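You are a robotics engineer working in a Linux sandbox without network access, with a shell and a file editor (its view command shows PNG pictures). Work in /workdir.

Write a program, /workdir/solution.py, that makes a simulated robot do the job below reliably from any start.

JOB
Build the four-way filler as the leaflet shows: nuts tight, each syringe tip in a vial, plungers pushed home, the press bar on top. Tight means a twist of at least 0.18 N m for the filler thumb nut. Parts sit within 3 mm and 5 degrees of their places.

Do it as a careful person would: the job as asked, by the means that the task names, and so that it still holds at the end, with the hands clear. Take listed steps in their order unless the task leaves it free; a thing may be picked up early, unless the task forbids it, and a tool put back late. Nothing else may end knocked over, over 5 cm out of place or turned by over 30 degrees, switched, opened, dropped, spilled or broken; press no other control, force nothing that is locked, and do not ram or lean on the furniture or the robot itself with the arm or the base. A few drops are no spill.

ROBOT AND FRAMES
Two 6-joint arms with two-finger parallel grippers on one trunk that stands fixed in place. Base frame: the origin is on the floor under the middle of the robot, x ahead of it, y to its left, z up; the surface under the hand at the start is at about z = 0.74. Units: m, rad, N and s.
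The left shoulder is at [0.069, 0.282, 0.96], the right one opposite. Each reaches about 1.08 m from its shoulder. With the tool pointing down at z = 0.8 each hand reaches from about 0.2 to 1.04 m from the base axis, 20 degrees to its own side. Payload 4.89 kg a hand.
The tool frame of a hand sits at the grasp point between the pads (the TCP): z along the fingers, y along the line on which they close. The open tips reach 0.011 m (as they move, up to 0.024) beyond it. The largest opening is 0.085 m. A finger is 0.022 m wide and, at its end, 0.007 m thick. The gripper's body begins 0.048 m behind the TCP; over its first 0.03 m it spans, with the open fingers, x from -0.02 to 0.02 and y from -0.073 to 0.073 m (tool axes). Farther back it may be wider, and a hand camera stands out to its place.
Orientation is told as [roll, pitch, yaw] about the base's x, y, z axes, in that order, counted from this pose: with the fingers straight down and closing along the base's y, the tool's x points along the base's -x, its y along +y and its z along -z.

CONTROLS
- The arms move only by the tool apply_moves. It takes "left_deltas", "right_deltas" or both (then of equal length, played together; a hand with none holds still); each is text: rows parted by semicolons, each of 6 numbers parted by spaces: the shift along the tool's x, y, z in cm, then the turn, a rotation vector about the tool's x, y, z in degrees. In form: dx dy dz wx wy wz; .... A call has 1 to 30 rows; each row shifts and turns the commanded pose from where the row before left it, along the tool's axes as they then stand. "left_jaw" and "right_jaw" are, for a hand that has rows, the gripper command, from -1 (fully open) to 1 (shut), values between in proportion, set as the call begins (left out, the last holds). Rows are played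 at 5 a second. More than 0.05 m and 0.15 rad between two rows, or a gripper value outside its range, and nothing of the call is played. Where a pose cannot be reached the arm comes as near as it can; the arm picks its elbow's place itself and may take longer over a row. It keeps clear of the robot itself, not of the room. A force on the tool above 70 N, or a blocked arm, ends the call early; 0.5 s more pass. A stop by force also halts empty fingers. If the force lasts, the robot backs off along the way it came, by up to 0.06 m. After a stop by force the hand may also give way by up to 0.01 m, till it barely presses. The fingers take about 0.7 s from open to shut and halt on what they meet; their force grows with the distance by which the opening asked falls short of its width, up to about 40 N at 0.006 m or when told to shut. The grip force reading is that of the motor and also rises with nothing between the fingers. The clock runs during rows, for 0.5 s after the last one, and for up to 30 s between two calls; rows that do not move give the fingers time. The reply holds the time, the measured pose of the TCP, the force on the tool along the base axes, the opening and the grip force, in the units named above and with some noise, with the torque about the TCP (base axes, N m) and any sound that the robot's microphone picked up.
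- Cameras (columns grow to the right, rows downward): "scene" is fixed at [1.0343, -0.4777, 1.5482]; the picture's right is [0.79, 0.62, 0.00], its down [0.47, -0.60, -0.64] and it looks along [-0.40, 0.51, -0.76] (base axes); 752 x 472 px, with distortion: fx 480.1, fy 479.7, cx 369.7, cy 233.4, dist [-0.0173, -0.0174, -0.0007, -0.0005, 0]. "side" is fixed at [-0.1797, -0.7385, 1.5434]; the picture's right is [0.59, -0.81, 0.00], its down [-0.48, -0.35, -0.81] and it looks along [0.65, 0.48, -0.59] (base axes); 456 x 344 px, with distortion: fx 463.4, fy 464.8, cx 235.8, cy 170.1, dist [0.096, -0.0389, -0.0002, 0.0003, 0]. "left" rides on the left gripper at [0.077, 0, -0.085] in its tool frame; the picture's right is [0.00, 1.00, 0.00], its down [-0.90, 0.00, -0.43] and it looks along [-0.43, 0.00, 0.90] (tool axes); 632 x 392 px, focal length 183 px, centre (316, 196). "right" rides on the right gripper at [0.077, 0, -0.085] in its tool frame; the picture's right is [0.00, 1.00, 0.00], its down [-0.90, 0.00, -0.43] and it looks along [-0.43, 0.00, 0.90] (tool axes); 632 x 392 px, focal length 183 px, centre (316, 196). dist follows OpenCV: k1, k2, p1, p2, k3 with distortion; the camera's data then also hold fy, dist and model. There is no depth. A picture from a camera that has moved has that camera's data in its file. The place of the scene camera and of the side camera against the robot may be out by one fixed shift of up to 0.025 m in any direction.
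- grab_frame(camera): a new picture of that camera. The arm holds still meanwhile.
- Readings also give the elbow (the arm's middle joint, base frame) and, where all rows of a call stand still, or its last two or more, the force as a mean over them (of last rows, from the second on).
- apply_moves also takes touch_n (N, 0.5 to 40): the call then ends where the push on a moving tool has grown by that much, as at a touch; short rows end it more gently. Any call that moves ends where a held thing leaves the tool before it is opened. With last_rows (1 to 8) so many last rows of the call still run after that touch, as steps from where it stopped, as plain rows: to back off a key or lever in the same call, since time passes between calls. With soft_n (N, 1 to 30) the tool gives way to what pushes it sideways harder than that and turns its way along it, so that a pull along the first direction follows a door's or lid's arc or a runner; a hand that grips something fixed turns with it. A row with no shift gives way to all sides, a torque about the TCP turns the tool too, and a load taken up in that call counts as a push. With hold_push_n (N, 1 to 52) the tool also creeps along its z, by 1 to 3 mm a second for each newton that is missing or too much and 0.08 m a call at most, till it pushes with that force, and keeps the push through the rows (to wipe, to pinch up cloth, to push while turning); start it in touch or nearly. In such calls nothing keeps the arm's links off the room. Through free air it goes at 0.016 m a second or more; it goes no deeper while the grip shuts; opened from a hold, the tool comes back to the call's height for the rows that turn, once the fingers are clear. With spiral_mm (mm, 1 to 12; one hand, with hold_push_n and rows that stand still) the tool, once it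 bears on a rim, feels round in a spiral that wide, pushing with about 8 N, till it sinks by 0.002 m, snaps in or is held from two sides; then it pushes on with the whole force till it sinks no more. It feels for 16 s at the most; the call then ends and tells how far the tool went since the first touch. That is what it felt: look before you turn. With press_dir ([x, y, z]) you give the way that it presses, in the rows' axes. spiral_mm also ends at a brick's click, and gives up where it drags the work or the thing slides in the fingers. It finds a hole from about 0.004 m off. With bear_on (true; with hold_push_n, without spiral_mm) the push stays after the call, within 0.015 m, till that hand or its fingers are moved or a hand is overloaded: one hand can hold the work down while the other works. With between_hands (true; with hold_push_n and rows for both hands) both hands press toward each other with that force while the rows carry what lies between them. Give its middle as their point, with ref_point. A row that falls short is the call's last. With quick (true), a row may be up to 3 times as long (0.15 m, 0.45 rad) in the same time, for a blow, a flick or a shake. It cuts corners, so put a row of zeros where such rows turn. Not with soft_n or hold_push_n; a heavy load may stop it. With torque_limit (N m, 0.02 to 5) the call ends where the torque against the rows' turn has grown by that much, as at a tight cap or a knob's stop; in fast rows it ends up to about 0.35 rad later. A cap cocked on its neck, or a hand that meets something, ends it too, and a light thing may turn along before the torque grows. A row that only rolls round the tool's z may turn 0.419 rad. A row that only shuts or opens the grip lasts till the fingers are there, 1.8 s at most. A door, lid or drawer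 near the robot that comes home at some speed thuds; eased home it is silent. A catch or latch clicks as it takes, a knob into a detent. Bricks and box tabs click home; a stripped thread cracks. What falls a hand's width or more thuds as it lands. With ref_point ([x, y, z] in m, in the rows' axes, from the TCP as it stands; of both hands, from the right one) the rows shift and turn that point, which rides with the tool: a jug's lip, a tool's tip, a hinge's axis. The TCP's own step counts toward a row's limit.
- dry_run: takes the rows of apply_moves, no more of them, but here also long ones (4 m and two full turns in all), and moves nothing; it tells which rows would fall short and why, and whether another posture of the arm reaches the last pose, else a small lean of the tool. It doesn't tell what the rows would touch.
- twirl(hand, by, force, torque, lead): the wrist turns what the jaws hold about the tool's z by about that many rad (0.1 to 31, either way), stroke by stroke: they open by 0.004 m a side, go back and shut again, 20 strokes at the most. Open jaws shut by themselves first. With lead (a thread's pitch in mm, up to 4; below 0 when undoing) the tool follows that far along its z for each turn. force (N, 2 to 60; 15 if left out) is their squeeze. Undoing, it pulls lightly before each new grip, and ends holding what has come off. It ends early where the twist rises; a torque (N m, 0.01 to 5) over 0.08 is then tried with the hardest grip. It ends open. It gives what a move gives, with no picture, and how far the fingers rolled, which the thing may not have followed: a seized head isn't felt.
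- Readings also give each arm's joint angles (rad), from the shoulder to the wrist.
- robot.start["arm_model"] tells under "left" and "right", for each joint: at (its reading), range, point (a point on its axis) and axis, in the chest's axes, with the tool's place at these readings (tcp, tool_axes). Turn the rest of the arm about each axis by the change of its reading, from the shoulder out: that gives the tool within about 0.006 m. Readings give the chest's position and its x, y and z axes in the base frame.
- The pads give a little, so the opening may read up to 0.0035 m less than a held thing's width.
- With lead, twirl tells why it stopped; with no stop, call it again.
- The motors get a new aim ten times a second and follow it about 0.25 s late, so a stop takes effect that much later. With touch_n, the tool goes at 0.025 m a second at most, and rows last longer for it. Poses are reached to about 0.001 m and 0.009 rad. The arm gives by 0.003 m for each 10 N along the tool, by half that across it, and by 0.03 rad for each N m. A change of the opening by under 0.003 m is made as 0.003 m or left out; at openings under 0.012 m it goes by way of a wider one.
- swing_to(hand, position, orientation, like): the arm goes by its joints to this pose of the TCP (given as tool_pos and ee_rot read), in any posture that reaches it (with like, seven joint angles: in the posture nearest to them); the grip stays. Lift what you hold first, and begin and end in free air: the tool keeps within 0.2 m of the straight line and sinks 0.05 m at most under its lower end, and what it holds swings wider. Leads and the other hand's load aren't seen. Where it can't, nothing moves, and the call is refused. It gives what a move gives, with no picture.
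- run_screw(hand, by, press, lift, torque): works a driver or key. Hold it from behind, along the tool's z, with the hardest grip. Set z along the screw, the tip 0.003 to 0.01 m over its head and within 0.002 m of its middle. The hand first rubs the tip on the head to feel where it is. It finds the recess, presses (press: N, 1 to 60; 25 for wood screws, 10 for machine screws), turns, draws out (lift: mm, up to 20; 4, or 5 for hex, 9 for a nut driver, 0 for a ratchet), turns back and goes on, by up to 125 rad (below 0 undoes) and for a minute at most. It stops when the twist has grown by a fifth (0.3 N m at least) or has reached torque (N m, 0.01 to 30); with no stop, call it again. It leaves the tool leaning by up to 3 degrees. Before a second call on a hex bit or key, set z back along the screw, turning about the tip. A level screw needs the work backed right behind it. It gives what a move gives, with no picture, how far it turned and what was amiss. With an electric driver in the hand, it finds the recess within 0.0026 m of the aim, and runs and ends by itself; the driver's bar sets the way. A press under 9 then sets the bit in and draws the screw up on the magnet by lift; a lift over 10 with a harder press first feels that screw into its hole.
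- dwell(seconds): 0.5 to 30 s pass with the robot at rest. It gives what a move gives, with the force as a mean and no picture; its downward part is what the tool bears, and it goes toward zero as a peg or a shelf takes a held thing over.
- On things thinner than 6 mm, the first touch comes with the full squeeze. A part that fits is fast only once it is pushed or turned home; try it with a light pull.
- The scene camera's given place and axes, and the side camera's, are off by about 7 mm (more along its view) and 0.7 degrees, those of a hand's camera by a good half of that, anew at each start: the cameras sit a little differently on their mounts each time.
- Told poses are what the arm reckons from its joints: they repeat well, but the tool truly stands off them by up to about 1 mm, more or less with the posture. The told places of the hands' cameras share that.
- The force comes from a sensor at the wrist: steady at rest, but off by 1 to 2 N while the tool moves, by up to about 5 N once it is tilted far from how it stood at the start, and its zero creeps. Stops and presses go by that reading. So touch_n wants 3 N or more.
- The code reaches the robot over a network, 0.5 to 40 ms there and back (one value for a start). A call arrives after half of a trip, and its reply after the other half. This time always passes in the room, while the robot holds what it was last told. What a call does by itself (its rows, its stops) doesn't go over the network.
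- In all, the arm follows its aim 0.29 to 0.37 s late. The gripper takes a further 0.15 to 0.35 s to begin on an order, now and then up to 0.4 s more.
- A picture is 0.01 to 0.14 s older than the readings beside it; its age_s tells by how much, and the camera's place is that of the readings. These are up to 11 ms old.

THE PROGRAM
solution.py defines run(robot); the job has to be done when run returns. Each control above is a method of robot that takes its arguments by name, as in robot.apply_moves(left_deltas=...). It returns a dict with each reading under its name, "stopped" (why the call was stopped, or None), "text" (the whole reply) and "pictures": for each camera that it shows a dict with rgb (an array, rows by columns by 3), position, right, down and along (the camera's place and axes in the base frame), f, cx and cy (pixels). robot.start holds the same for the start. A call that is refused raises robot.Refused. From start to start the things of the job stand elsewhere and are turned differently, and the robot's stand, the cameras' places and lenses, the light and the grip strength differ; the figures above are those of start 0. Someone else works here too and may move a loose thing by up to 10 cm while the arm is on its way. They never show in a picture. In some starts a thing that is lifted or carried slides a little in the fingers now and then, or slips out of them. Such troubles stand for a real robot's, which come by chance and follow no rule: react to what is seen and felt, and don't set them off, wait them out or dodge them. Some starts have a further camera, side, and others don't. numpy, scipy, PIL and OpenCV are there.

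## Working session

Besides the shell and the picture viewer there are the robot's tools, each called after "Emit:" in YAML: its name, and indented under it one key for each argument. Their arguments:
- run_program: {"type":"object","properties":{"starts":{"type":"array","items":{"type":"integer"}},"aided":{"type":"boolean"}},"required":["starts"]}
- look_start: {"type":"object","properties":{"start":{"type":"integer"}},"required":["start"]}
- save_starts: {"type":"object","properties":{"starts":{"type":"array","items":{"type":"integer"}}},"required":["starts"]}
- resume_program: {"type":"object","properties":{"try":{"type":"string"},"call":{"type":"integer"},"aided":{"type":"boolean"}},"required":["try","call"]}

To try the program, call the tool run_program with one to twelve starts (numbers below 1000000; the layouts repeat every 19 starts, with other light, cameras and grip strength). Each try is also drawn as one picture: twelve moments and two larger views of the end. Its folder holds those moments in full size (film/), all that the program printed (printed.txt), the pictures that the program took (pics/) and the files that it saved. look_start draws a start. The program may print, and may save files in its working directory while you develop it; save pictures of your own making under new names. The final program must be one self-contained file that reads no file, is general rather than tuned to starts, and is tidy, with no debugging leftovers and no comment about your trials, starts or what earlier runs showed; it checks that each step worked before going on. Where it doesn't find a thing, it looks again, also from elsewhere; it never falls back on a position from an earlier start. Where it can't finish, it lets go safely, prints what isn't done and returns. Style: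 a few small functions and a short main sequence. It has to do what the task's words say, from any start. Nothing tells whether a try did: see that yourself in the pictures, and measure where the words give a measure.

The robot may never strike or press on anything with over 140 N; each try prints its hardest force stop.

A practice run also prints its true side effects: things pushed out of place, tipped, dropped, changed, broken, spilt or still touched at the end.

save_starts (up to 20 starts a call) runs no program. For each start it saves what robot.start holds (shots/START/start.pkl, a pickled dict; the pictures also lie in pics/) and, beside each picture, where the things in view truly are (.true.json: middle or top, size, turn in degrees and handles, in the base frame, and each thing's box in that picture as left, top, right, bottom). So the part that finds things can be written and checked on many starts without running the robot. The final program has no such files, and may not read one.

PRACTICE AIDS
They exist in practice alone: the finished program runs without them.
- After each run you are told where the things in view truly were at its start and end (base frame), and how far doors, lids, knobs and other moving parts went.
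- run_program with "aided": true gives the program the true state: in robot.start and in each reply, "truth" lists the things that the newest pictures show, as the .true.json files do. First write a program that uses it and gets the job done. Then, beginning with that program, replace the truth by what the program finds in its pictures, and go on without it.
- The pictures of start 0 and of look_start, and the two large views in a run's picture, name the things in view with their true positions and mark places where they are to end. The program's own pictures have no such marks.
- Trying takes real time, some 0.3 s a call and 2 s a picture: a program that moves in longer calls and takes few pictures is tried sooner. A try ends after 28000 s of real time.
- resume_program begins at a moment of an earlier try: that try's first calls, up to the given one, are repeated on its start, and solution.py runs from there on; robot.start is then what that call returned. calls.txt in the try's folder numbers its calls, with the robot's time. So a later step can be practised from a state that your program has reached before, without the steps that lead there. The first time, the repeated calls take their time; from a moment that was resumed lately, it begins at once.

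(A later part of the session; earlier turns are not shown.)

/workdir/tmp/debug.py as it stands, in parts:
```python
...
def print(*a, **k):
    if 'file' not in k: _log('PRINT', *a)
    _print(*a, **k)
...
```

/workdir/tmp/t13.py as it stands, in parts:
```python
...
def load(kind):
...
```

View /workdir/tmp/o.png

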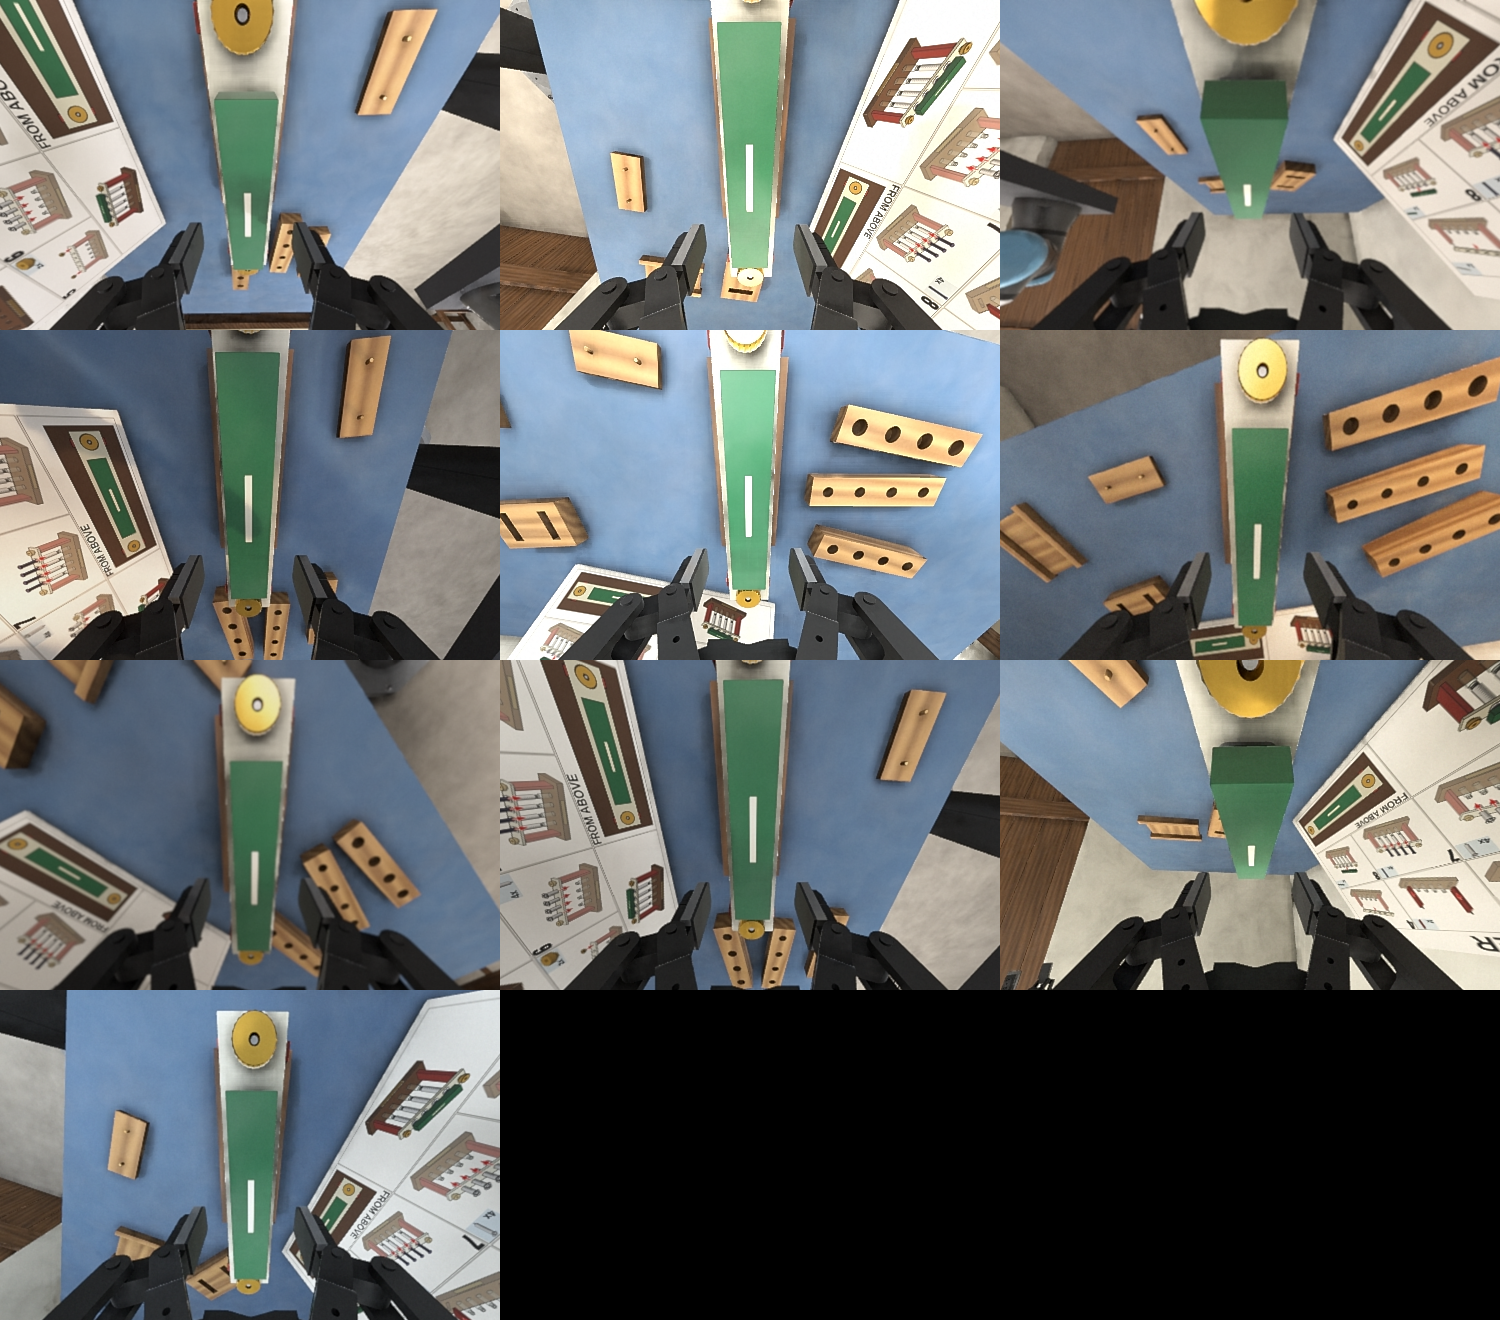

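```bash
cd /workdir && grep -h "twirl" runs/036_*/log.txt runs/034_*/log.txt | cut -c1-330 | grep twist | head -8; grep -rl "twirl\|twist" runs/01[5-7]*/printed.txt runs/020*/printed.txt | head; grep -h -i -A3 "twist" runs/01[5-7]*/printed.txt | cut -c1-600 | head -30; cat tmp/mk.sh
```

```text
 360  1030   * twirl the twist at the wrist rose to the torque asked for fingers rolled: 5.341
 404  1305   * twirl the twist at the wrist rose to the torque asked for fingers rolled: 1.833
 472  1350   * twirl the twist at the wrist rose to the torque asked for fingers rolled: 5.323
 497  1568   * twirl the twist at the wrist rose to the torque asked for fingers rolled: 5.323
 277   870   * twirl the twist at the wrist rose to the torque asked for fingers rolled: 4.468
 307  1112   * twirl the twist at the wrist rose to the torque asked for fingers rolled: 4.468
 229   754   * twirl the twist at the wrist rose to the torque asked for fingers rolled: 2.217
 255   983   * twirl the twist at the wrist rose to the torque asked for fingers rolled: 2.199
runs/016_start18/printed.txt
runs/017_start18/printed.txt
stopped: the twist at the wrist rose to the torque asked for
    filler base [0.702, -0.072, 0.751] -93.0 0 [0.74, 0.762]
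    syringe plate [0.702, -0.072, 0.885] 88.0 0 [0.881, 0.889]
    filler thumb nut [0.707, 0.033, 0.897] -15.0 0 [0.889, 0.905]
--
tw l [ 698.  -178.   918.6] [  0.8  -0.8 -23.1] F [0.5, 0.3, -0.4] M [-0.04, 0.1, 0.02] gap 0.0384 0.1 t 737.2 the twist at the wrist rose to the torque asked for ['fingers rolled: 1.763', 'strokes: 4', 'stopped: the twist at the wrist rose to the torque asked for']
    filler thumb nut [0.707, 0.033, 0.897] -15.0 0 [0.889, 0.905]
    filler thumb nut [0.698, -0.177, 0.897] 51.0 0 [0.889, 0.905]
grip [0.76   0.2131 0.8431] 0.0208
#!/bin/bash
# mk.sh snippet.py : solution.py = library + snippet (snippet defines run)
cd /workdir; python3 - "$1" <<'P'
import glob,sys
s='\n\n'.join(open(f).read() for f in sorted(glob.glob('src/*.py')))+'''
np.set_printoptions(suppress=True, linewidth=200, precision=1)
def tr(robot, hand, name, near=None, r=0.06):
    o = robot.grab_frame(camera=hand.name)
    return [(np.round(np.array(t['centre'])*1000).tolist(), t['yaw'], t['tilt']) for t in o['truth'] if t['name'].split()[-1]==name and (near is None or norm(np.array(t['centre'][:2])-near[:2])<r)]
'''+open(sys.argv[1]).read()
compile(s,'solution.py','exec'); open('solution.py','w').write(s)
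P
```

```bash
cd /workdir && ls runs/037_start63/pics | grep -v json | head -90 | tr '\n' ' '; echo; sed -n 60,130p runs/037_start63/calls.txt | awk '{printf "%s:%s:%s ", $1,$2,substr($4,1,4)}'
```

```text
000_left.png 000_right.png 000_scene.png 000_side.png 004_left.png 007_left.png 009_left.png 012_left.png 014_left.png 017_left.png 019_left.png 022_left.png 024_left.png 029_right.png 032_right.png 034_right.png 037_right.png 039_right.png 042_right.png 044_right.png 047_right.png 049_right.png 056_left.png 058_left.png 061_left.png 063_left.png 066_left.png 072_left.png 074_left.png 077_left.png 079_left.png 081_left.png 084_left.png 086_left.png 088_left.png 091_left.png 096_right.png 098_right.png 100_right.png 103_right.png 105_right.png 107_right.png 110_right.png 112_right.png 114_right.png 120_left.png 123_left.png 125_left.png 127_left.png 130_left.png 136_right.png 139_right.png 141_right.png 143_right.png 145_right.png 150_left.png 163_left.png 165_left.png 168_left.png 171_left.png 176_left.png 188_left.png 190_left.png 193_left.png 195_left.png 197_left.png 204_left.png 211_left.png 213_left.png 216_left.png 218_left.png 220_left.png 226_left.png 233_left.png 235_left.png 237_left.png 241_left.png 243_left.png 248_left.png 256_left.png 260_right.png 266_right.png 273_right.png 276_right.png 282_right.png 289_right.png 292_right.png 296_right.png 298_right.png 300_right.png 
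60:133.8:appl 61:133.8:grab 62:136.9:appl 63:136.9:grab 64:140.0:appl 65:140.0:grab 66:143.1:appl 67:143.1:grab 68:146.4:appl 69:146.4:grab 70:149.5:appl 71:149.5:grab 72:152.6:appl 73:152.6:grab 74:159.3:appl 75:160.1:appl 76:163.1:appl 77:163.2:grab 78:166.2:appl 79:166.3:grab 80:169.3:appl 81:169.3:grab 82:172.4:appl 83:172.5:grab 84:175.6:appl 85:175.6:grab 86:178.7:appl 87:178.7:grab 88:181.9:appl 89:182.0:grab 90:185.1:appl 91:185.1:grab 92:188.2:appl 93:188.2:grab 94:210.1:appl 95:210.9:appl 96:217.6:appl 97:218.4:appl 98:218.4:grab 99:222.7:appl 100:222.7:grab 101:227.8:appl 102:227.8:grab 103:232.9:appl 104:232.9:grab 105:237.2:appl 106:237.2:grab 107:244.1:appl 108:249.7:appl 109:256.4:appl 110:261.4:appl 111:261.4:grab 112:265.7:appl 113:265.7:grab 114:270.1:appl 115:270.1:grab 116:274.4:appl 117:274.4:grab 118:277.9:appl 119:277.9:grab 120:299.3:appl 121:307.0:appl 122:311.0:appl 123:311.0:grab 124:311.9:appl 125:314.7:appl 126:316.1:appl 127:316.9:appl 128:319.4:appl 129:320.8:appl 130:322.3:appl 
```

```bash
cd /workdir && grep -h "\* twirl" runs/0[23]*/log.txt | sed -e 's/.*twirl//' -e 's/fingers rolled.*//' | sort | uniq -c; python3 - <<'E'
import cv2,glob,numpy as np,json
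for i in (62,63):
    fs=sorted(glob.glob(f'runs/037_start{i}/pics/*.png'),key=lambda f:int(f.split('/')[-1].split('_')[0]))
    tw=[int(l.split()[0]) for l in open(f'runs/037_start{i}/calls.txt') if 'twirl' in l]
    print(i,tw)
    print(' '.join(f"{f.split('/')[-1][:5]}{tuple(int(100*x) for x in json.load(open(f.replace('.png','.json')))['position'])}".replace(' ','') for f in fs if tw[0]-100<int(f.split('/')[-1][:3])<tw[-1]))
E
```

```text
    244   
    122  the twist at the wrist rose to the torque asked for 
62 [278, 279, 280, 375, 376, 377]
186_l(68,-4,91) 192_r(78,-4,90) 194_r(65,-8,85) 196_r(79,-13,90) 201_l(105,11,95) 208_l(73,-5,96) 228_l(73,-5,94) 234_r(75,-3,90) 236_r(61,-7,85) 238_r(75,-12,90) 240_r(85,-33,102) 246_r(89,-3,102) 253_r(90,-3,99) 255_r(86,-39,102) 262_r(69,2,102) 275_r(69,3,99) 278_r(83,-45,89) 281_r(69,-45,84) 283_r(80,-53,89) 285_r(81,-53,89) 291_r(70,-5,102) 298_r(70,-5,100) 300_r(85,-18,88) 303_r(73,-26,84) 305_r(86,-28,88) 308_r(75,-21,89) 313_r(80,-8,103) 327_r(100,-31,89) 330_r(92,-39,87) 332_r(106,-43,91) 334_r(92,-40,87) 339_r(78,-28,88) 344_r(83,-34,89) 347_r(69,-38,84) 349_r(84,-45,89) 351_r(73,-36,89) 357_r(83,-34,89) 360_r(70,-42,85) 362_r(84,-45,89) 366_l(42,48,112) 368_l(61,48,112) 370_l(79,48,109) 372_l(79,27,109) 374_l(61,28,112) 376_l(42,28,112)
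63 [367, 368, 369, 393, 394, 395]
273_r(74,-10,99) 276_r(90,-25,97) 282_r(77,3,99) 289_r(77,3,97) 292_r(80,-23,89) 296_r(67,-31,84) 298_r(81,-33,89) 300_r(77,-34,89) 305_r(71,-2,102) 311_r(71,-2,100) 314_r(53,2,88) 316_r(59,-11,89) 318_r(69,0,91) 321_l(61,8,92) 328_l(64,12,89) 330_l(48,5,87) 332_l(61,-3,89) 335_l(42,48,111) 337_l(61,48,111) 339_l(79,48,109) 341_l(79,28,109) 344_l(61,28,112) 346_l(42,28,112) 348_l(42,8,112) 350_l(61,8,112) 352_l(79,8,109) 356_r(42,-47,112) 358_r(61,-47,112) 360_r(79,-47,109) 362_r(79,-27,109) 364_r(61,-28,111) 366_r(42,-27,111) 369_r(42,-7,111) 371_r(61,-7,111) 373_r(79,-7,109) 375_r(53,2,88) 378_r(59,-11,89) 380_r(69,0,91) 391_l(68,11,89) 393_l(55,15,85)
```

```bash
cd /workdir && python3 - <<'E'
import cv2,glob,numpy as np
ims=[]
for i,ns in ((62,(327,334,339,344,351,357,360,362)),(63,(314,318,321,328))):
    for n in ns:
        f=glob.glob(f'runs/037_start{i}/pics/{n}_*.png')[0]
        im=cv2.imread(f)[:330,66:566].copy(); cv2.putText(im,f'{i} {n}',(8,28),0,.8,(0,255,255),2); ims.append(im)
cv2.imwrite('tmp/o.png',np.vstack([np.hstack(ims[k:k+3]) for k in range(0,12,3)]))
E
```

```text
(no output)
```

View /workdir/tmp/o.png

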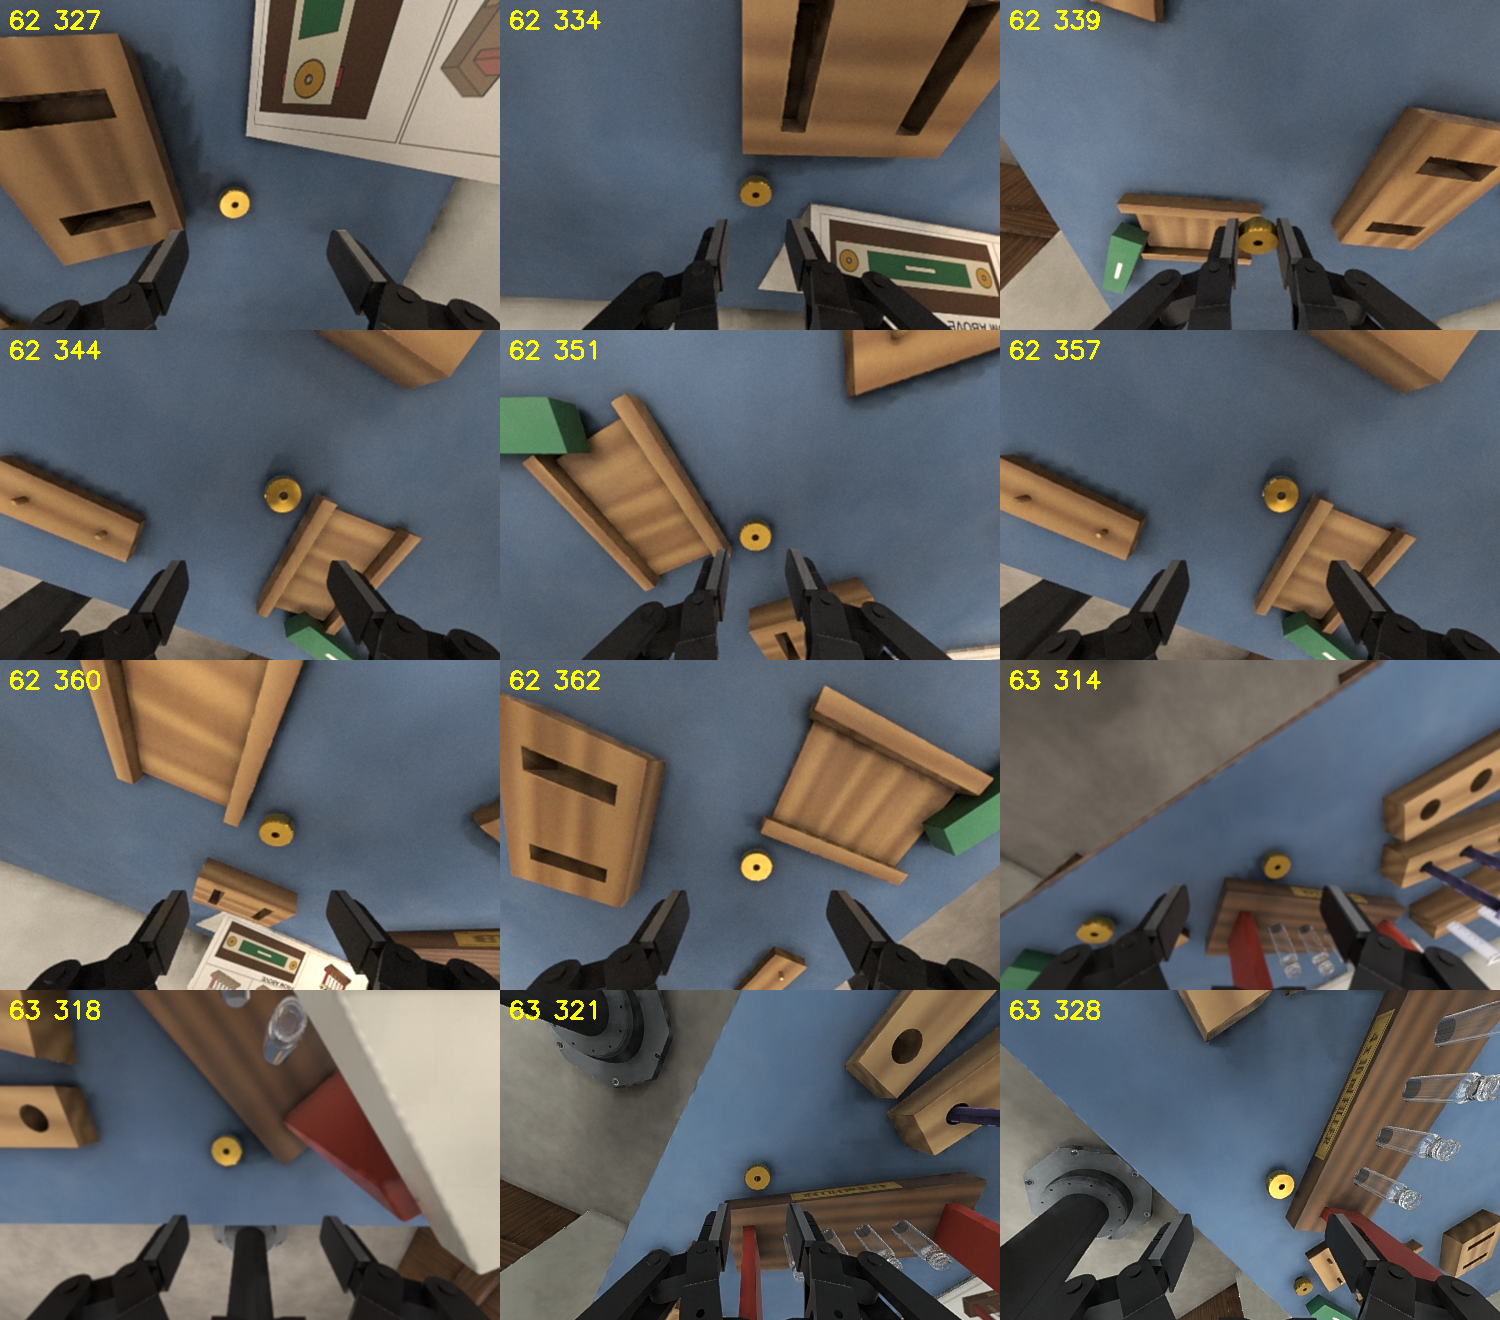

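```bash
cd /workdir && cmp solution.py tmp/solution_036.py
```

```text
(no output)
```

Emit:
run_program:
  starts: [67,68,69,70,71,72,73,74,75]

```text
start 67: the program ran to its end; ended at 1560 s after 472 calls; force stops 0; side effects: none; picture: runs/038_start67/film.png
truly, at the start (base frame, m): filler base middle [0.833, -0.071, 0.751], turned -60.0 degrees; filler upright middle [0.915, -0.264, 0.824], turned -95.0 degrees; filler upright middle [0.909, -0.328, 0.824], turned -95.0 degrees; syringe plate middle [0.792, -0.393, 0.76], turned -92.0 degrees; glass vial middle [0.689, -0.056, 0.773], turned -131.0 degrees; syringe barrel middle [0.892, 0.295, 0.789], turned -92.0 degrees; glass vial middle [1.029, 0.161, 0.773], turned -19.0 degrees; syringe barrel middle [0.891, 0.247, 0.789], turned -92.0 degrees; glass vial middle [0.741, 0.378, 0.773], turned 54.0 degrees; syringe barrel middle [0.889, 0.2, 0.789], turned -92.0 degrees; glass vial middle [0.617, 0.049, 0.773], turned 133.0 degrees; syringe barrel middle [0.887, 0.152, 0.789], turned -92.0 degrees; press bar middle [0.71, -0.439, 0.765], turned 95.0 degrees; filler thumb nut middle [0.647, -0.224, 0.748], turned 13.0 degrees; filler thumb nut middle [0.583, -0.317, 0.748], turned 48.0 degrees; filler plunger middle [0.786, 0.3, 0.791], turned -82.0 degrees
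truly, at the end (base frame, m): filler base middle [0.833, -0.071, 0.751], turned -60.0 degrees; filler upright middle [0.886, -0.162, 0.824], turned -60.0 degrees; filler upright middle [0.781, 0.02, 0.824], turned -61.0 degrees; syringe plate middle [0.833, -0.072, 0.885], turned -60.0 degrees; glass vial middle [0.864, -0.123, 0.779], turned -11.0 degrees; syringe barrel middle [0.803, -0.019, 0.848], turned 120.0 degrees; glass vial middle [0.824, -0.053, 0.779], turned -48.0 degrees; syringe barrel middle [0.824, -0.054, 0.848], turned 118.0 degrees; glass vial middle [0.803, -0.02, 0.779], turned -38.0 degrees; syringe barrel middle [0.842, -0.089, 0.848], turned -58.0 degrees; glass vial middle [0.843, -0.088, 0.779], turned -3.0 degrees; syringe barrel middle [0.863, -0.124, 0.848], turned -64.0 degrees; press bar middle [0.834, -0.072, 0.909], turned 120.0 degrees; filler thumb nut middle [0.886, -0.162, 0.897], turned 20.0 degrees; filler thumb nut middle [0.781, 0.02, 0.897], turned 12.0 degrees; filler plunger middle [0.803, -0.019, 0.86], turned 169.0 degrees

start 68: the program ran to its end; ended at 1689 s after 572 calls; force stops 0; side effects: none; picture: runs/038_start68/film.png
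truly, at the start (base frame, m): filler base middle [0.749, -0.027, 0.751], turned -97.0 degrees; filler upright middle [0.873, -0.249, 0.824], turned -92.0 degrees; filler upright middle [0.87, -0.312, 0.824], turned -92.0 degrees; syringe plate middle [0.688, -0.356, 0.76], turned -107.0 degrees; glass vial middle [0.605, 0.106, 0.773], turned 130.0 degrees; syringe barrel middle [0.823, 0.327, 0.789], turned -99.0 degrees; glass vial middle [1.027, 0.242, 0.773], turned -91.0 degrees; syringe barrel middle [0.816, 0.279, 0.789], turned -99.0 degrees; glass vial middle [0.751, 0.462, 0.773], turned -107.0 degrees; syringe barrel middle [0.809, 0.232, 0.789], turned -99.0 degrees; glass vial middle [0.871, 0.031, 0.773], turned 27.0 degrees; syringe barrel middle [0.802, 0.184, 0.789], turned -99.0 degrees; press bar middle [0.578, -0.337, 0.761], turned -56.0 degrees; filler thumb nut middle [0.649, -0.172, 0.748], turned -60.0 degrees; filler thumb nut middle [0.888, -0.132, 0.748], turned -35.0 degrees; filler plunger middle [0.705, 0.323, 0.791], turned -87.0 degrees
truly, at the end (base frame, m): filler base middle [0.749, -0.027, 0.751], turned -97.0 degrees; filler upright middle [0.736, -0.131, 0.824], turned -98.0 degrees; filler upright middle [0.762, 0.077, 0.824], turned -98.0 degrees; syringe plate middle [0.749, -0.026, 0.885], turned -97.0 degrees; glass vial middle [0.747, -0.047, 0.779], turned -130.0 degrees; syringe barrel middle [0.756, 0.034, 0.848], turned 84.0 degrees; glass vial middle [0.751, -0.008, 0.779], turned -149.0 degrees; syringe barrel middle [0.752, -0.007, 0.848], turned -98.0 degrees; glass vial middle [0.757, 0.033, 0.779], turned -19.0 degrees; syringe barrel middle [0.746, -0.046, 0.848], turned -97.0 degrees; glass vial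 middle [0.742, -0.087, 0.779], turned 151.0 degrees; syringe barrel middle [0.741, -0.086, 0.848], turned -98.0 degrees; press bar middle [0.749, -0.026, 0.909], turned -97.0 degrees; filler thumb nut middle [0.736, -0.131, 0.897], turned -82.0 degrees; filler thumb nut middle [0.762, 0.077, 0.897], turned -178.0 degrees; filler plunger middle [0.756, 0.034, 0.86], turned -123.0 degrees
Setback: the plate slipped out of the fingers
Setback: the plate slipped out of the fingers

start 69: the program ran to its end; ended at 1728 s after 559 calls; force stops 0; side effects: none; picture: runs/038_start69/film.png
truly, at the start (base frame, m): filler base middle [0.897, -0.046, 0.751], turned -122.0 degrees; filler upright middle [0.91, -0.318, 0.824], turned -61.0 degrees; filler upright middle [0.941, -0.374, 0.824], turned -61.0 degrees; syringe plate middle [0.818, -0.36, 0.76], turned -90.0 degrees; glass vial middle [0.767, 0.37, 0.773], turned 154.0 degrees; syringe barrel middle [0.968, 0.328, 0.789], turned -68.0 degrees; glass vial middle [0.714, -0.004, 0.773], turned 115.0 degrees; syringe barrel middle [0.986, 0.284, 0.789], turned -68.0 degrees; glass vial middle [0.909, 0.19, 0.773], turned 45.0 degrees; syringe barrel middle [1.004, 0.239, 0.789], turned -68.0 degrees; glass vial middle [0.683, 0.074, 0.773], turned -152.0 degrees; syringe barrel middle [1.022, 0.195, 0.789], turned -68.0 degrees; press bar middle [0.691, -0.35, 0.749], turned -101.0 degrees; filler thumb nut middle [0.765, -0.273, 0.748], turned 5.0 degrees; filler thumb nut middle [0.961, -0.222, 0.748], turned 127.0 degrees; filler plunger middle [0.852, 0.295, 0.791], turned -103.0 degrees
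truly, at the end (base frame, m): filler base middle [0.85, -0.039, 0.751], turned -95.0 degrees; filler upright middle [0.84, -0.144, 0.824], turned -96.0 degrees; filler upright middle [0.86, 0.065, 0.824], turned -96.0 degrees; syringe plate middle [0.85, -0.04, 0.885], turned -95.0 degrees; glass vial middle [0.856, 0.021, 0.779], turned -42.0 degrees; syringe barrel middle [0.855, 0.021, 0.848], turned -95.0 degrees; glass vial middle [0.844, -0.099, 0.779], turned 65.0 degrees; syringe barrel middle [0.852, -0.02, 0.848], turned -95.0 degrees; glass vial middle [0.852, -0.019, 0.779], turned -139.0 degrees; syringe barrel middle [0.848, -0.059, 0.848], turned -93.0 degrees; glass vial middle [0.848, -0.059, 0.779], turned 71.0 degrees; syringe barrel middle [0.844, -0.099, 0.848], turned -95.0 degrees; press bar middle [0.85, -0.039, 0.909], turned -95.0 degrees; filler thumb nut middle [0.86, 0.065, 0.897], turned -8.0 degrees; filler thumb nut middle [0.84, -0.144, 0.897], turned 115.0 degrees; filler plunger middle [0.855, 0.021, 0.86], turned -11.0 degrees

start 70: the program ran to its end; ended at 1348 s after 426 calls; force stops 0; side effects: none; picture: runs/038_start70/film.png
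truly, at the start (base frame, m): filler base middle [0.778, -0.247, 0.751], turned -180.0 degrees; filler upright middle [0.866, -0.426, 0.824], turned -99.0 degrees; filler upright middle [0.856, -0.489, 0.824], turned -99.0 degrees; syringe plate middle [0.722, -0.487, 0.76], turned -95.0 degrees; glass vial middle [0.935, 0.118, 0.773], turned 44.0 degrees; syringe barrel middle [0.797, 0.223, 0.789], turned -92.0 degrees; glass vial middle [0.619, 0.327, 0.773], turned -4.0 degrees; syringe barrel middle [0.795, 0.175, 0.789], turned -92.0 degrees; glass vial middle [0.771, -0.07, 0.773], turned -86.0 degrees; syringe barrel middle [0.793, 0.127, 0.789], turned -92.0 degrees; glass vial middle [0.665, 0.004, 0.773], turned 55.0 degrees; syringe barrel middle [0.791, 0.08, 0.789], turned -92.0 degrees; press bar middle [0.602, -0.437, 0.749], turned 63.0 degrees; filler thumb nut middle [0.852, -0.006, 0.748], turned -61.0 degrees; filler thumb nut middle [0.555, -0.134, 0.748], turned 46.0 degrees; filler plunger middle [0.694, 0.213, 0.791], turned -87.0 degrees
truly, at the end (base frame, m): filler base middle [0.778, -0.247, 0.751], turned -180.0 degrees; filler upright middle [0.673, -0.248, 0.824], turned -1.0 degrees; filler upright middle [0.883, -0.247, 0.824], turned 0.0 degrees; syringe plate middle [0.778, -0.246, 0.885], turned -180.0 degrees; glass vial middle [0.798, -0.247, 0.779], turned 132.0 degrees; syringe barrel middle [0.838, -0.245, 0.848], turned -180.0 degrees; glass vial middle [0.838, -0.247, 0.779], turned 113.0 degrees; syringe barrel middle [0.798, -0.245, 0.848], turned -179.0 degrees; glass vial middle [0.718, -0.247, 0.779], turned -166.0 degrees; syringe barrel middle [0.759, -0.246, 0.848], turned -179.0 degrees; glass vial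 middle [0.759, -0.247, 0.779], turned 119.0 degrees; syringe barrel middle [0.719, -0.247, 0.848], turned -179.0 degrees; press bar middle [0.778, -0.246, 0.909], turned -180.0 degrees; filler thumb nut middle [0.883, -0.247, 0.897], turned -11.0 degrees; filler thumb nut middle [0.673, -0.248, 0.897], turned 106.0 degrees; filler plunger middle [0.838, -0.245, 0.86], turned 175.0 degrees

start 71: the program ran to its end; ended at 1521 s after 486 calls; force stops 0; side effects: none; picture: runs/038_start71/film.png
truly, at the start (base frame, m): filler base middle [0.701, -0.189, 0.751], turned -93.0 degrees; filler upright middle [0.772, -0.415, 0.824], turned -74.0 degrees; filler upright middle [0.789, -0.476, 0.824], turned -74.0 degrees; syringe plate middle [0.654, -0.517, 0.76], turned -102.0 degrees; glass vial middle [0.674, 0.297, 0.773], turned 3.0 degrees; syringe barrel middle [0.799, 0.256, 0.789], turned -91.0 degrees; glass vial middle [0.787, -0.032, 0.773], turned -61.0 degrees; syringe barrel middle [0.798, 0.208, 0.789], turned -91.0 degrees; glass vial middle [0.499, 0.0, 0.773], turned 25.0 degrees; syringe barrel middle [0.797, 0.16, 0.789], turned -91.0 degrees; glass vial middle [0.505, -0.061, 0.773], turned 41.0 degrees; syringe barrel middle [0.796, 0.112, 0.789], turned -91.0 degrees; press bar middle [0.527, -0.524, 0.749], turned 82.0 degrees; filler thumb nut middle [0.559, -0.007, 0.748], turned -127.0 degrees; filler thumb nut middle [0.818, -0.225, 0.748], turned -24.0 degrees; filler plunger middle [0.664, 0.171, 0.791], turned -97.0 degrees
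truly, at the end (base frame, m): filler base middle [0.701, -0.189, 0.751], turned -93.0 degrees; filler upright middle [0.696, -0.293, 0.824], turned -93.0 degrees; filler upright middle [0.705, -0.084, 0.824], turned -93.0 degrees; syringe plate middle [0.701, -0.189, 0.885], turned -92.0 degrees; glass vial middle [0.704, -0.129, 0.779], turned 165.0 degrees; syringe barrel middle [0.703, -0.129, 0.848], turned -92.0 degrees; glass vial middle [0.698, -0.25, 0.779], turned 21.0 degrees; syringe barrel middle [0.701, -0.169, 0.848], turned -92.0 degrees; glass vial middle [0.702, -0.169, 0.779], turned 174.0 degrees; syringe barrel middle [0.701, -0.208, 0.848], turned -92.0 degrees; glass vial middle [0.7, -0.21, 0.779], turned -16.0 degrees; syringe barrel middle [0.698, -0.248, 0.848], turned -96.0 degrees; press bar middle [0.7, -0.188, 0.909], turned 88.0 degrees; filler thumb nut middle [0.705, -0.085, 0.897], turned 18.0 degrees; filler thumb nut middle [0.696, -0.293, 0.897], turned -83.0 degrees; filler plunger middle [0.703, -0.129, 0.86], turned 126.0 degrees

start 72: the program ran to its end; ended at 1775 s after 576 calls; force stops 0; side effects: none; picture: runs/038_start72/film.png
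truly, at the start (base frame, m): filler base middle [0.744, -0.082, 0.751], turned 85.0 degrees; filler upright middle [0.848, -0.329, 0.824], turned -103.0 degrees; filler upright middle [0.834, -0.392, 0.824], turned -103.0 degrees; syringe plate middle [0.736, -0.384, 0.76], turned -92.0 degrees; glass vial middle [0.913, 0.332, 0.773], turned 11.0 degrees; syringe barrel middle [0.811, 0.307, 0.789], turned -92.0 degrees; glass vial middle [0.528, 0.201, 0.773], turned 123.0 degrees; syringe barrel middle [0.809, 0.259, 0.789], turned -92.0 degrees; glass vial middle [0.597, 0.059, 0.773], turned 149.0 degrees; syringe barrel middle [0.808, 0.211, 0.789], turned -92.0 degrees; glass vial middle [0.727, 0.092, 0.773], turned 155.0 degrees; syringe barrel middle [0.806, 0.163, 0.789], turned -92.0 degrees; press bar middle [0.596, -0.216, 0.749], turned 130.0 degrees; filler thumb nut middle [0.82, 0.095, 0.748], turned -156.0 degrees; filler thumb nut middle [0.847, -0.103, 0.748], turned 101.0 degrees; filler plunger middle [0.709, 0.315, 0.791], turned -77.0 degrees
truly, at the end (base frame, m): filler base middle [0.744, -0.082, 0.751], turned 85.0 degrees; filler upright middle [0.735, -0.186, 0.824], turned -95.0 degrees; filler upright middle [0.753, 0.023, 0.824], turned -96.0 degrees; syringe plate middle [0.743, -0.081, 0.885], turned -95.0 degrees; glass vial middle [0.749, -0.022, 0.779], turned -147.0 degrees; syringe barrel middle [0.748, -0.022, 0.848], turned -95.0 degrees; glass vial middle [0.745, -0.062, 0.779], turned 12.0 degrees; syringe barrel middle [0.745, -0.061, 0.848], turned 83.0 degrees; glass vial middle [0.742, -0.101, 0.779], turned 106.0 degrees; syringe barrel middle [0.742, -0.101, 0.848], turned -94.0 degrees; glass vial middle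 [0.738, -0.141, 0.779], turned 93.0 degrees; syringe barrel middle [0.739, -0.141, 0.848], turned -95.0 degrees; press bar middle [0.742, -0.081, 0.909], turned 85.0 degrees; filler thumb nut middle [0.753, 0.023, 0.897], turned -49.0 degrees; filler thumb nut middle [0.735, -0.186, 0.897], turned -50.0 degrees; filler plunger middle [0.748, -0.022, 0.86], turned -122.0 degrees
Setback: the upright slipped out of the fingers
Setback: the barrel slipped out of the fingers

start 73: the program ran to its end; ended at 2765 s after 945 calls; force stops 0; side effects: none; picture: runs/038_start73/film.png
truly, at the start (base frame, m): filler base middle [0.76, 0.019, 0.751], turned -95.0 degrees; filler upright middle [0.851, -0.204, 0.824], turned -75.0 degrees; filler upright middle [0.867, -0.265, 0.824], turned -75.0 degrees; syringe plate middle [0.722, -0.307, 0.76], turned -91.0 degrees; glass vial middle [0.588, 0.2, 0.773], turned -172.0 degrees; syringe barrel middle [0.798, 0.356, 0.789], turned -86.0 degrees; glass vial middle [0.888, 0.514, 0.773], turned 3.0 degrees; syringe barrel middle [0.801, 0.308, 0.789], turned -86.0 degrees; glass vial middle [0.585, 0.135, 0.773], turned 141.0 degrees; syringe barrel middle [0.805, 0.26, 0.789], turned -86.0 degrees; glass vial middle [0.529, -0.056, 0.773], turned -48.0 degrees; syringe barrel middle [0.809, 0.212, 0.789], turned -86.0 degrees; press bar middle [0.889, -0.057, 0.749], turned 85.0 degrees; filler thumb nut middle [0.65, 0.029, 0.748], turned -16.0 degrees; filler thumb nut middle [0.86, 0.069, 0.748], turned -93.0 degrees; filler plunger middle [0.702, 0.442, 0.791], turned -93.0 degrees
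truly, at the end (base frame, m): filler base middle [0.718, -0.031, 0.751], turned -96.0 degrees; filler upright middle [0.708, -0.135, 0.824], turned -96.0 degrees; filler upright middle [0.729, 0.073, 0.824], turned -95.0 degrees; syringe plate middle [0.718, -0.031, 0.885], turned -96.0 degrees; glass vial middle [0.721, -0.011, 0.779], turned -8.0 degrees; syringe barrel middle [0.798, 0.356, 0.789], turned -86.0 degrees; glass vial middle [0.724, 0.029, 0.779], turned -50.0 degrees; syringe barrel middle [0.801, 0.308, 0.789], turned -86.0 degrees; glass vial middle [0.716, -0.051, 0.779], turned -140.0 degrees; syringe barrel middle [0.805, 0.26, 0.789], turned -86.0 degrees; glass vial middle [0.713, -0.091, 0.779], turned 97.0 degrees; syringe barrel middle [0.809, 0.212, 0.789], turned -86.0 degrees; press bar middle [0.889, -0.057, 0.749], turned 85.0 degrees; filler thumb nut middle [0.65, 0.029, 0.748], turned -16.0 degrees; filler thumb nut middle [0.708, -0.135, 0.897], turned 57.0 degrees; filler plunger middle [0.702, 0.442, 0.791], turned -93.0 degrees
Setback: the base is not where it was
Setback: the upright slipped out of the fingers
Setback: the fingers met something over the nut
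Setback: the fingers met something over the nut
Setback: no nut is within reach
Setback: the fingers met something over the nut
Setback: no nut is within reach
Setback: the fingers met something over the nut
Setback: no nut is within reach
Setback: the fingers met something over the nut
Setback: no nut is within reach
Setback: the fingers met something over the nut
Setback: no nut is within reach
Not mounted: nut, barrel, barrel, barrel, barrel, plunger, plunger, plunger, plunger, bar

start 74: the program ran to its end; ended at 1519 s after 497 calls; force stops 0; side effects: none; picture: runs/038_start74/film.png
truly, at the start (base frame, m): filler base middle [0.723, -0.015, 0.751], turned 179.0 degrees; filler upright middle [0.765, -0.256, 0.824], turned -76.0 degrees; filler upright middle [0.781, -0.318, 0.824], turned -76.0 degrees; syringe plate middle [0.638, -0.379, 0.76], turned -96.0 degrees; glass vial middle [0.501, 0.146, 0.773], turned 24.0 degrees; syringe barrel middle [0.802, 0.321, 0.789], turned -106.0 degrees; glass vial middle [0.529, 0.396, 0.773], turned 150.0 degrees; syringe barrel middle [0.789, 0.275, 0.789], turned -106.0 degrees; glass vial middle [0.6, 0.104, 0.773], turned -162.0 degrees; syringe barrel middle [0.776, 0.228, 0.789], turned -106.0 degrees; glass vial middle [0.512, 0.346, 0.773], turned 1.0 degrees; syringe barrel middle [0.763, 0.182, 0.789], turned -106.0 degrees; press bar middle [0.491, -0.439, 0.756], turned 48.0 degrees; filler thumb nut middle [0.521, 0.015, 0.748], turned 87.0 degrees; filler thumb nut middle [0.757, -0.144, 0.748], turned -174.0 degrees; filler plunger middle [0.669, 0.241, 0.791], turned -95.0 degrees
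truly, at the end (base frame, m): filler base middle [0.723, -0.015, 0.751], turned 179.0 degrees; filler upright middle [0.618, -0.013, 0.824], turned -1.0 degrees; filler upright middle [0.829, -0.017, 0.824], turned -2.0 degrees; syringe plate middle [0.723, -0.014, 0.885], turned 179.0 degrees; glass vial middle [0.704, -0.014, 0.779], turned -78.0 degrees; syringe barrel middle [0.784, -0.016, 0.848], turned 178.0 degrees; glass vial middle [0.783, -0.017, 0.779], turned 142.0 degrees; syringe barrel middle [0.744, -0.015, 0.848], turned 178.0 degrees; glass vial middle [0.663, -0.013, 0.779], turned 20.0 degrees; syringe barrel middle [0.704, -0.014, 0.848], turned 179.0 degrees; glass vial middle [0.744, -0.015, 0.779], turned -55.0 degrees; syringe barrel middle [0.663, -0.014, 0.848], turned -180.0 degrees; press bar middle [0.724, -0.014, 0.909], turned 179.0 degrees; filler thumb nut middle [0.618, -0.013, 0.897], turned 46.0 degrees; filler thumb nut middle [0.829, -0.017, 0.897], turned -155.0 degrees; filler plunger middle [0.784, -0.016, 0.86], turned 152.0 degrees

start 75: the program ran to its end; ended at 1630 s after 480 calls; force stops 0; side effects: none; picture: runs/038_start75/film.png
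truly, at the start (base frame, m): filler base middle [0.702, -0.072, 0.751], turned -93.0 degrees; filler upright middle [0.82, -0.311, 0.824], turned -79.0 degrees; filler upright middle [0.833, -0.374, 0.824], turned -79.0 degrees; syringe plate middle [0.609, -0.361, 0.76], turned -70.0 degrees; glass vial middle [0.587, -0.017, 0.773], turned -140.0 degrees; syringe barrel middle [0.787, 0.354, 0.789], turned -101.0 degrees; glass vial middle [0.627, 0.372, 0.773], turned 161.0 degrees; syringe barrel middle [0.778, 0.307, 0.789], turned -101.0 degrees; glass vial middle [0.592, 0.022, 0.773], turned -165.0 degrees; syringe barrel middle [0.769, 0.26, 0.789], turned -101.0 degrees; glass vial middle [0.489, -0.191, 0.773], turned 160.0 degrees; syringe barrel middle [0.759, 0.213, 0.789], turned -101.0 degrees; press bar middle [0.544, -0.418, 0.765], turned 118.0 degrees; filler thumb nut middle [0.722, 0.116, 0.748], turned -7.0 degrees; filler thumb nut middle [0.475, 0.101, 0.748], turned 66.0 degrees; filler plunger middle [0.668, 0.314, 0.791], turned -84.0 degrees
truly, at the end (base frame, m): filler base middle [0.702, -0.072, 0.751], turned -93.0 degrees; filler upright middle [0.698, -0.177, 0.824], turned -93.0 degrees; filler upright middle [0.707, 0.033, 0.824], turned -94.0 degrees; syringe plate middle [0.702, -0.072, 0.885], turned -92.0 degrees; glass vial middle [0.7, -0.132, 0.779], turned 36.0 degrees; syringe barrel middle [0.705, -0.011, 0.848], turned 88.0 degrees; glass vial middle [0.705, -0.012, 0.779], turned -88.0 degrees; syringe barrel middle [0.704, -0.052, 0.848], turned -92.0 degrees; glass vial middle [0.702, -0.091, 0.779], turned -6.0 degrees; syringe barrel middle [0.702, -0.092, 0.848], turned -94.0 degrees; glass vial middle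 [0.703, -0.052, 0.779], turned 82.0 degrees; syringe barrel middle [0.701, -0.131, 0.848], turned -92.0 degrees; press bar middle [0.703, -0.071, 0.909], turned 88.0 degrees; filler thumb nut middle [0.698, -0.177, 0.897], turned 151.0 degrees; filler thumb nut middle [0.707, 0.033, 0.897], turned -120.0 degrees; filler plunger middle [0.705, -0.011, 0.86], turned -33.0 degrees
```

```bash
cd /workdir && cmp solution.py tmp/solution_036.py; python3 - <<'E'
import cv2,glob,numpy as np,json
i=73
fs=sorted(glob.glob(f'runs/038_start{i}/pics/*.png'),key=lambda f:int(f.split('/')[-1].split('_')[0]))
print([int(l.split()[0]) for l in open(f'runs/038_start{i}/calls.txt') if 'twirl' in l])
L=[]
for f in fs:
    n=int(f.split('/')[-1].split('_')[0]); p=json.load(open(f.replace('.png','.json')))['position']
    if 300<n<620 and p[2]<1.0: L.append(f"{n}{f.split('_')[-1][0]}{tuple(int(100*x) for x in p)}".replace(' ',''))
print(' '.join(L))
E
```

```text
[399, 400, 401]
302r(72,0,94) 311r(72,0,90) 327r(65,8,99) 329r(75,-27,89) 332r(62,-35,85) 335r(76,-37,89) 337r(72,-38,89) 348r(71,-10,99) 351r(62,4,88) 355r(55,-8,85) 357r(72,2,92) 361l(57,3,92) 369l(72,2,92) 371l(55,13,85) 374l(62,0,89) 417r(62,4,88) 420r(55,-8,84) 422r(72,2,92) 426l(80,14,87) 428l(78,1,95) 431l(88,4,88) 434l(83,14,89) 454l(72,2,92) 456l(60,13,88) 458l(55,4,87) 460l(57,3,92) 468l(72,2,92) 470l(55,13,85) 473l(62,0,89) 515r(62,4,88) 518r(55,-8,84) 520r(72,2,92) 526r(62,4,88) 529r(55,-8,84) 531r(72,2,92) 573r(62,4,88) 576r(55,-8,84) 578r(72,2,92) 583l(57,3,92) 590l(72,2,92) 592l(55,13,85) 595l(62,0,89)
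```

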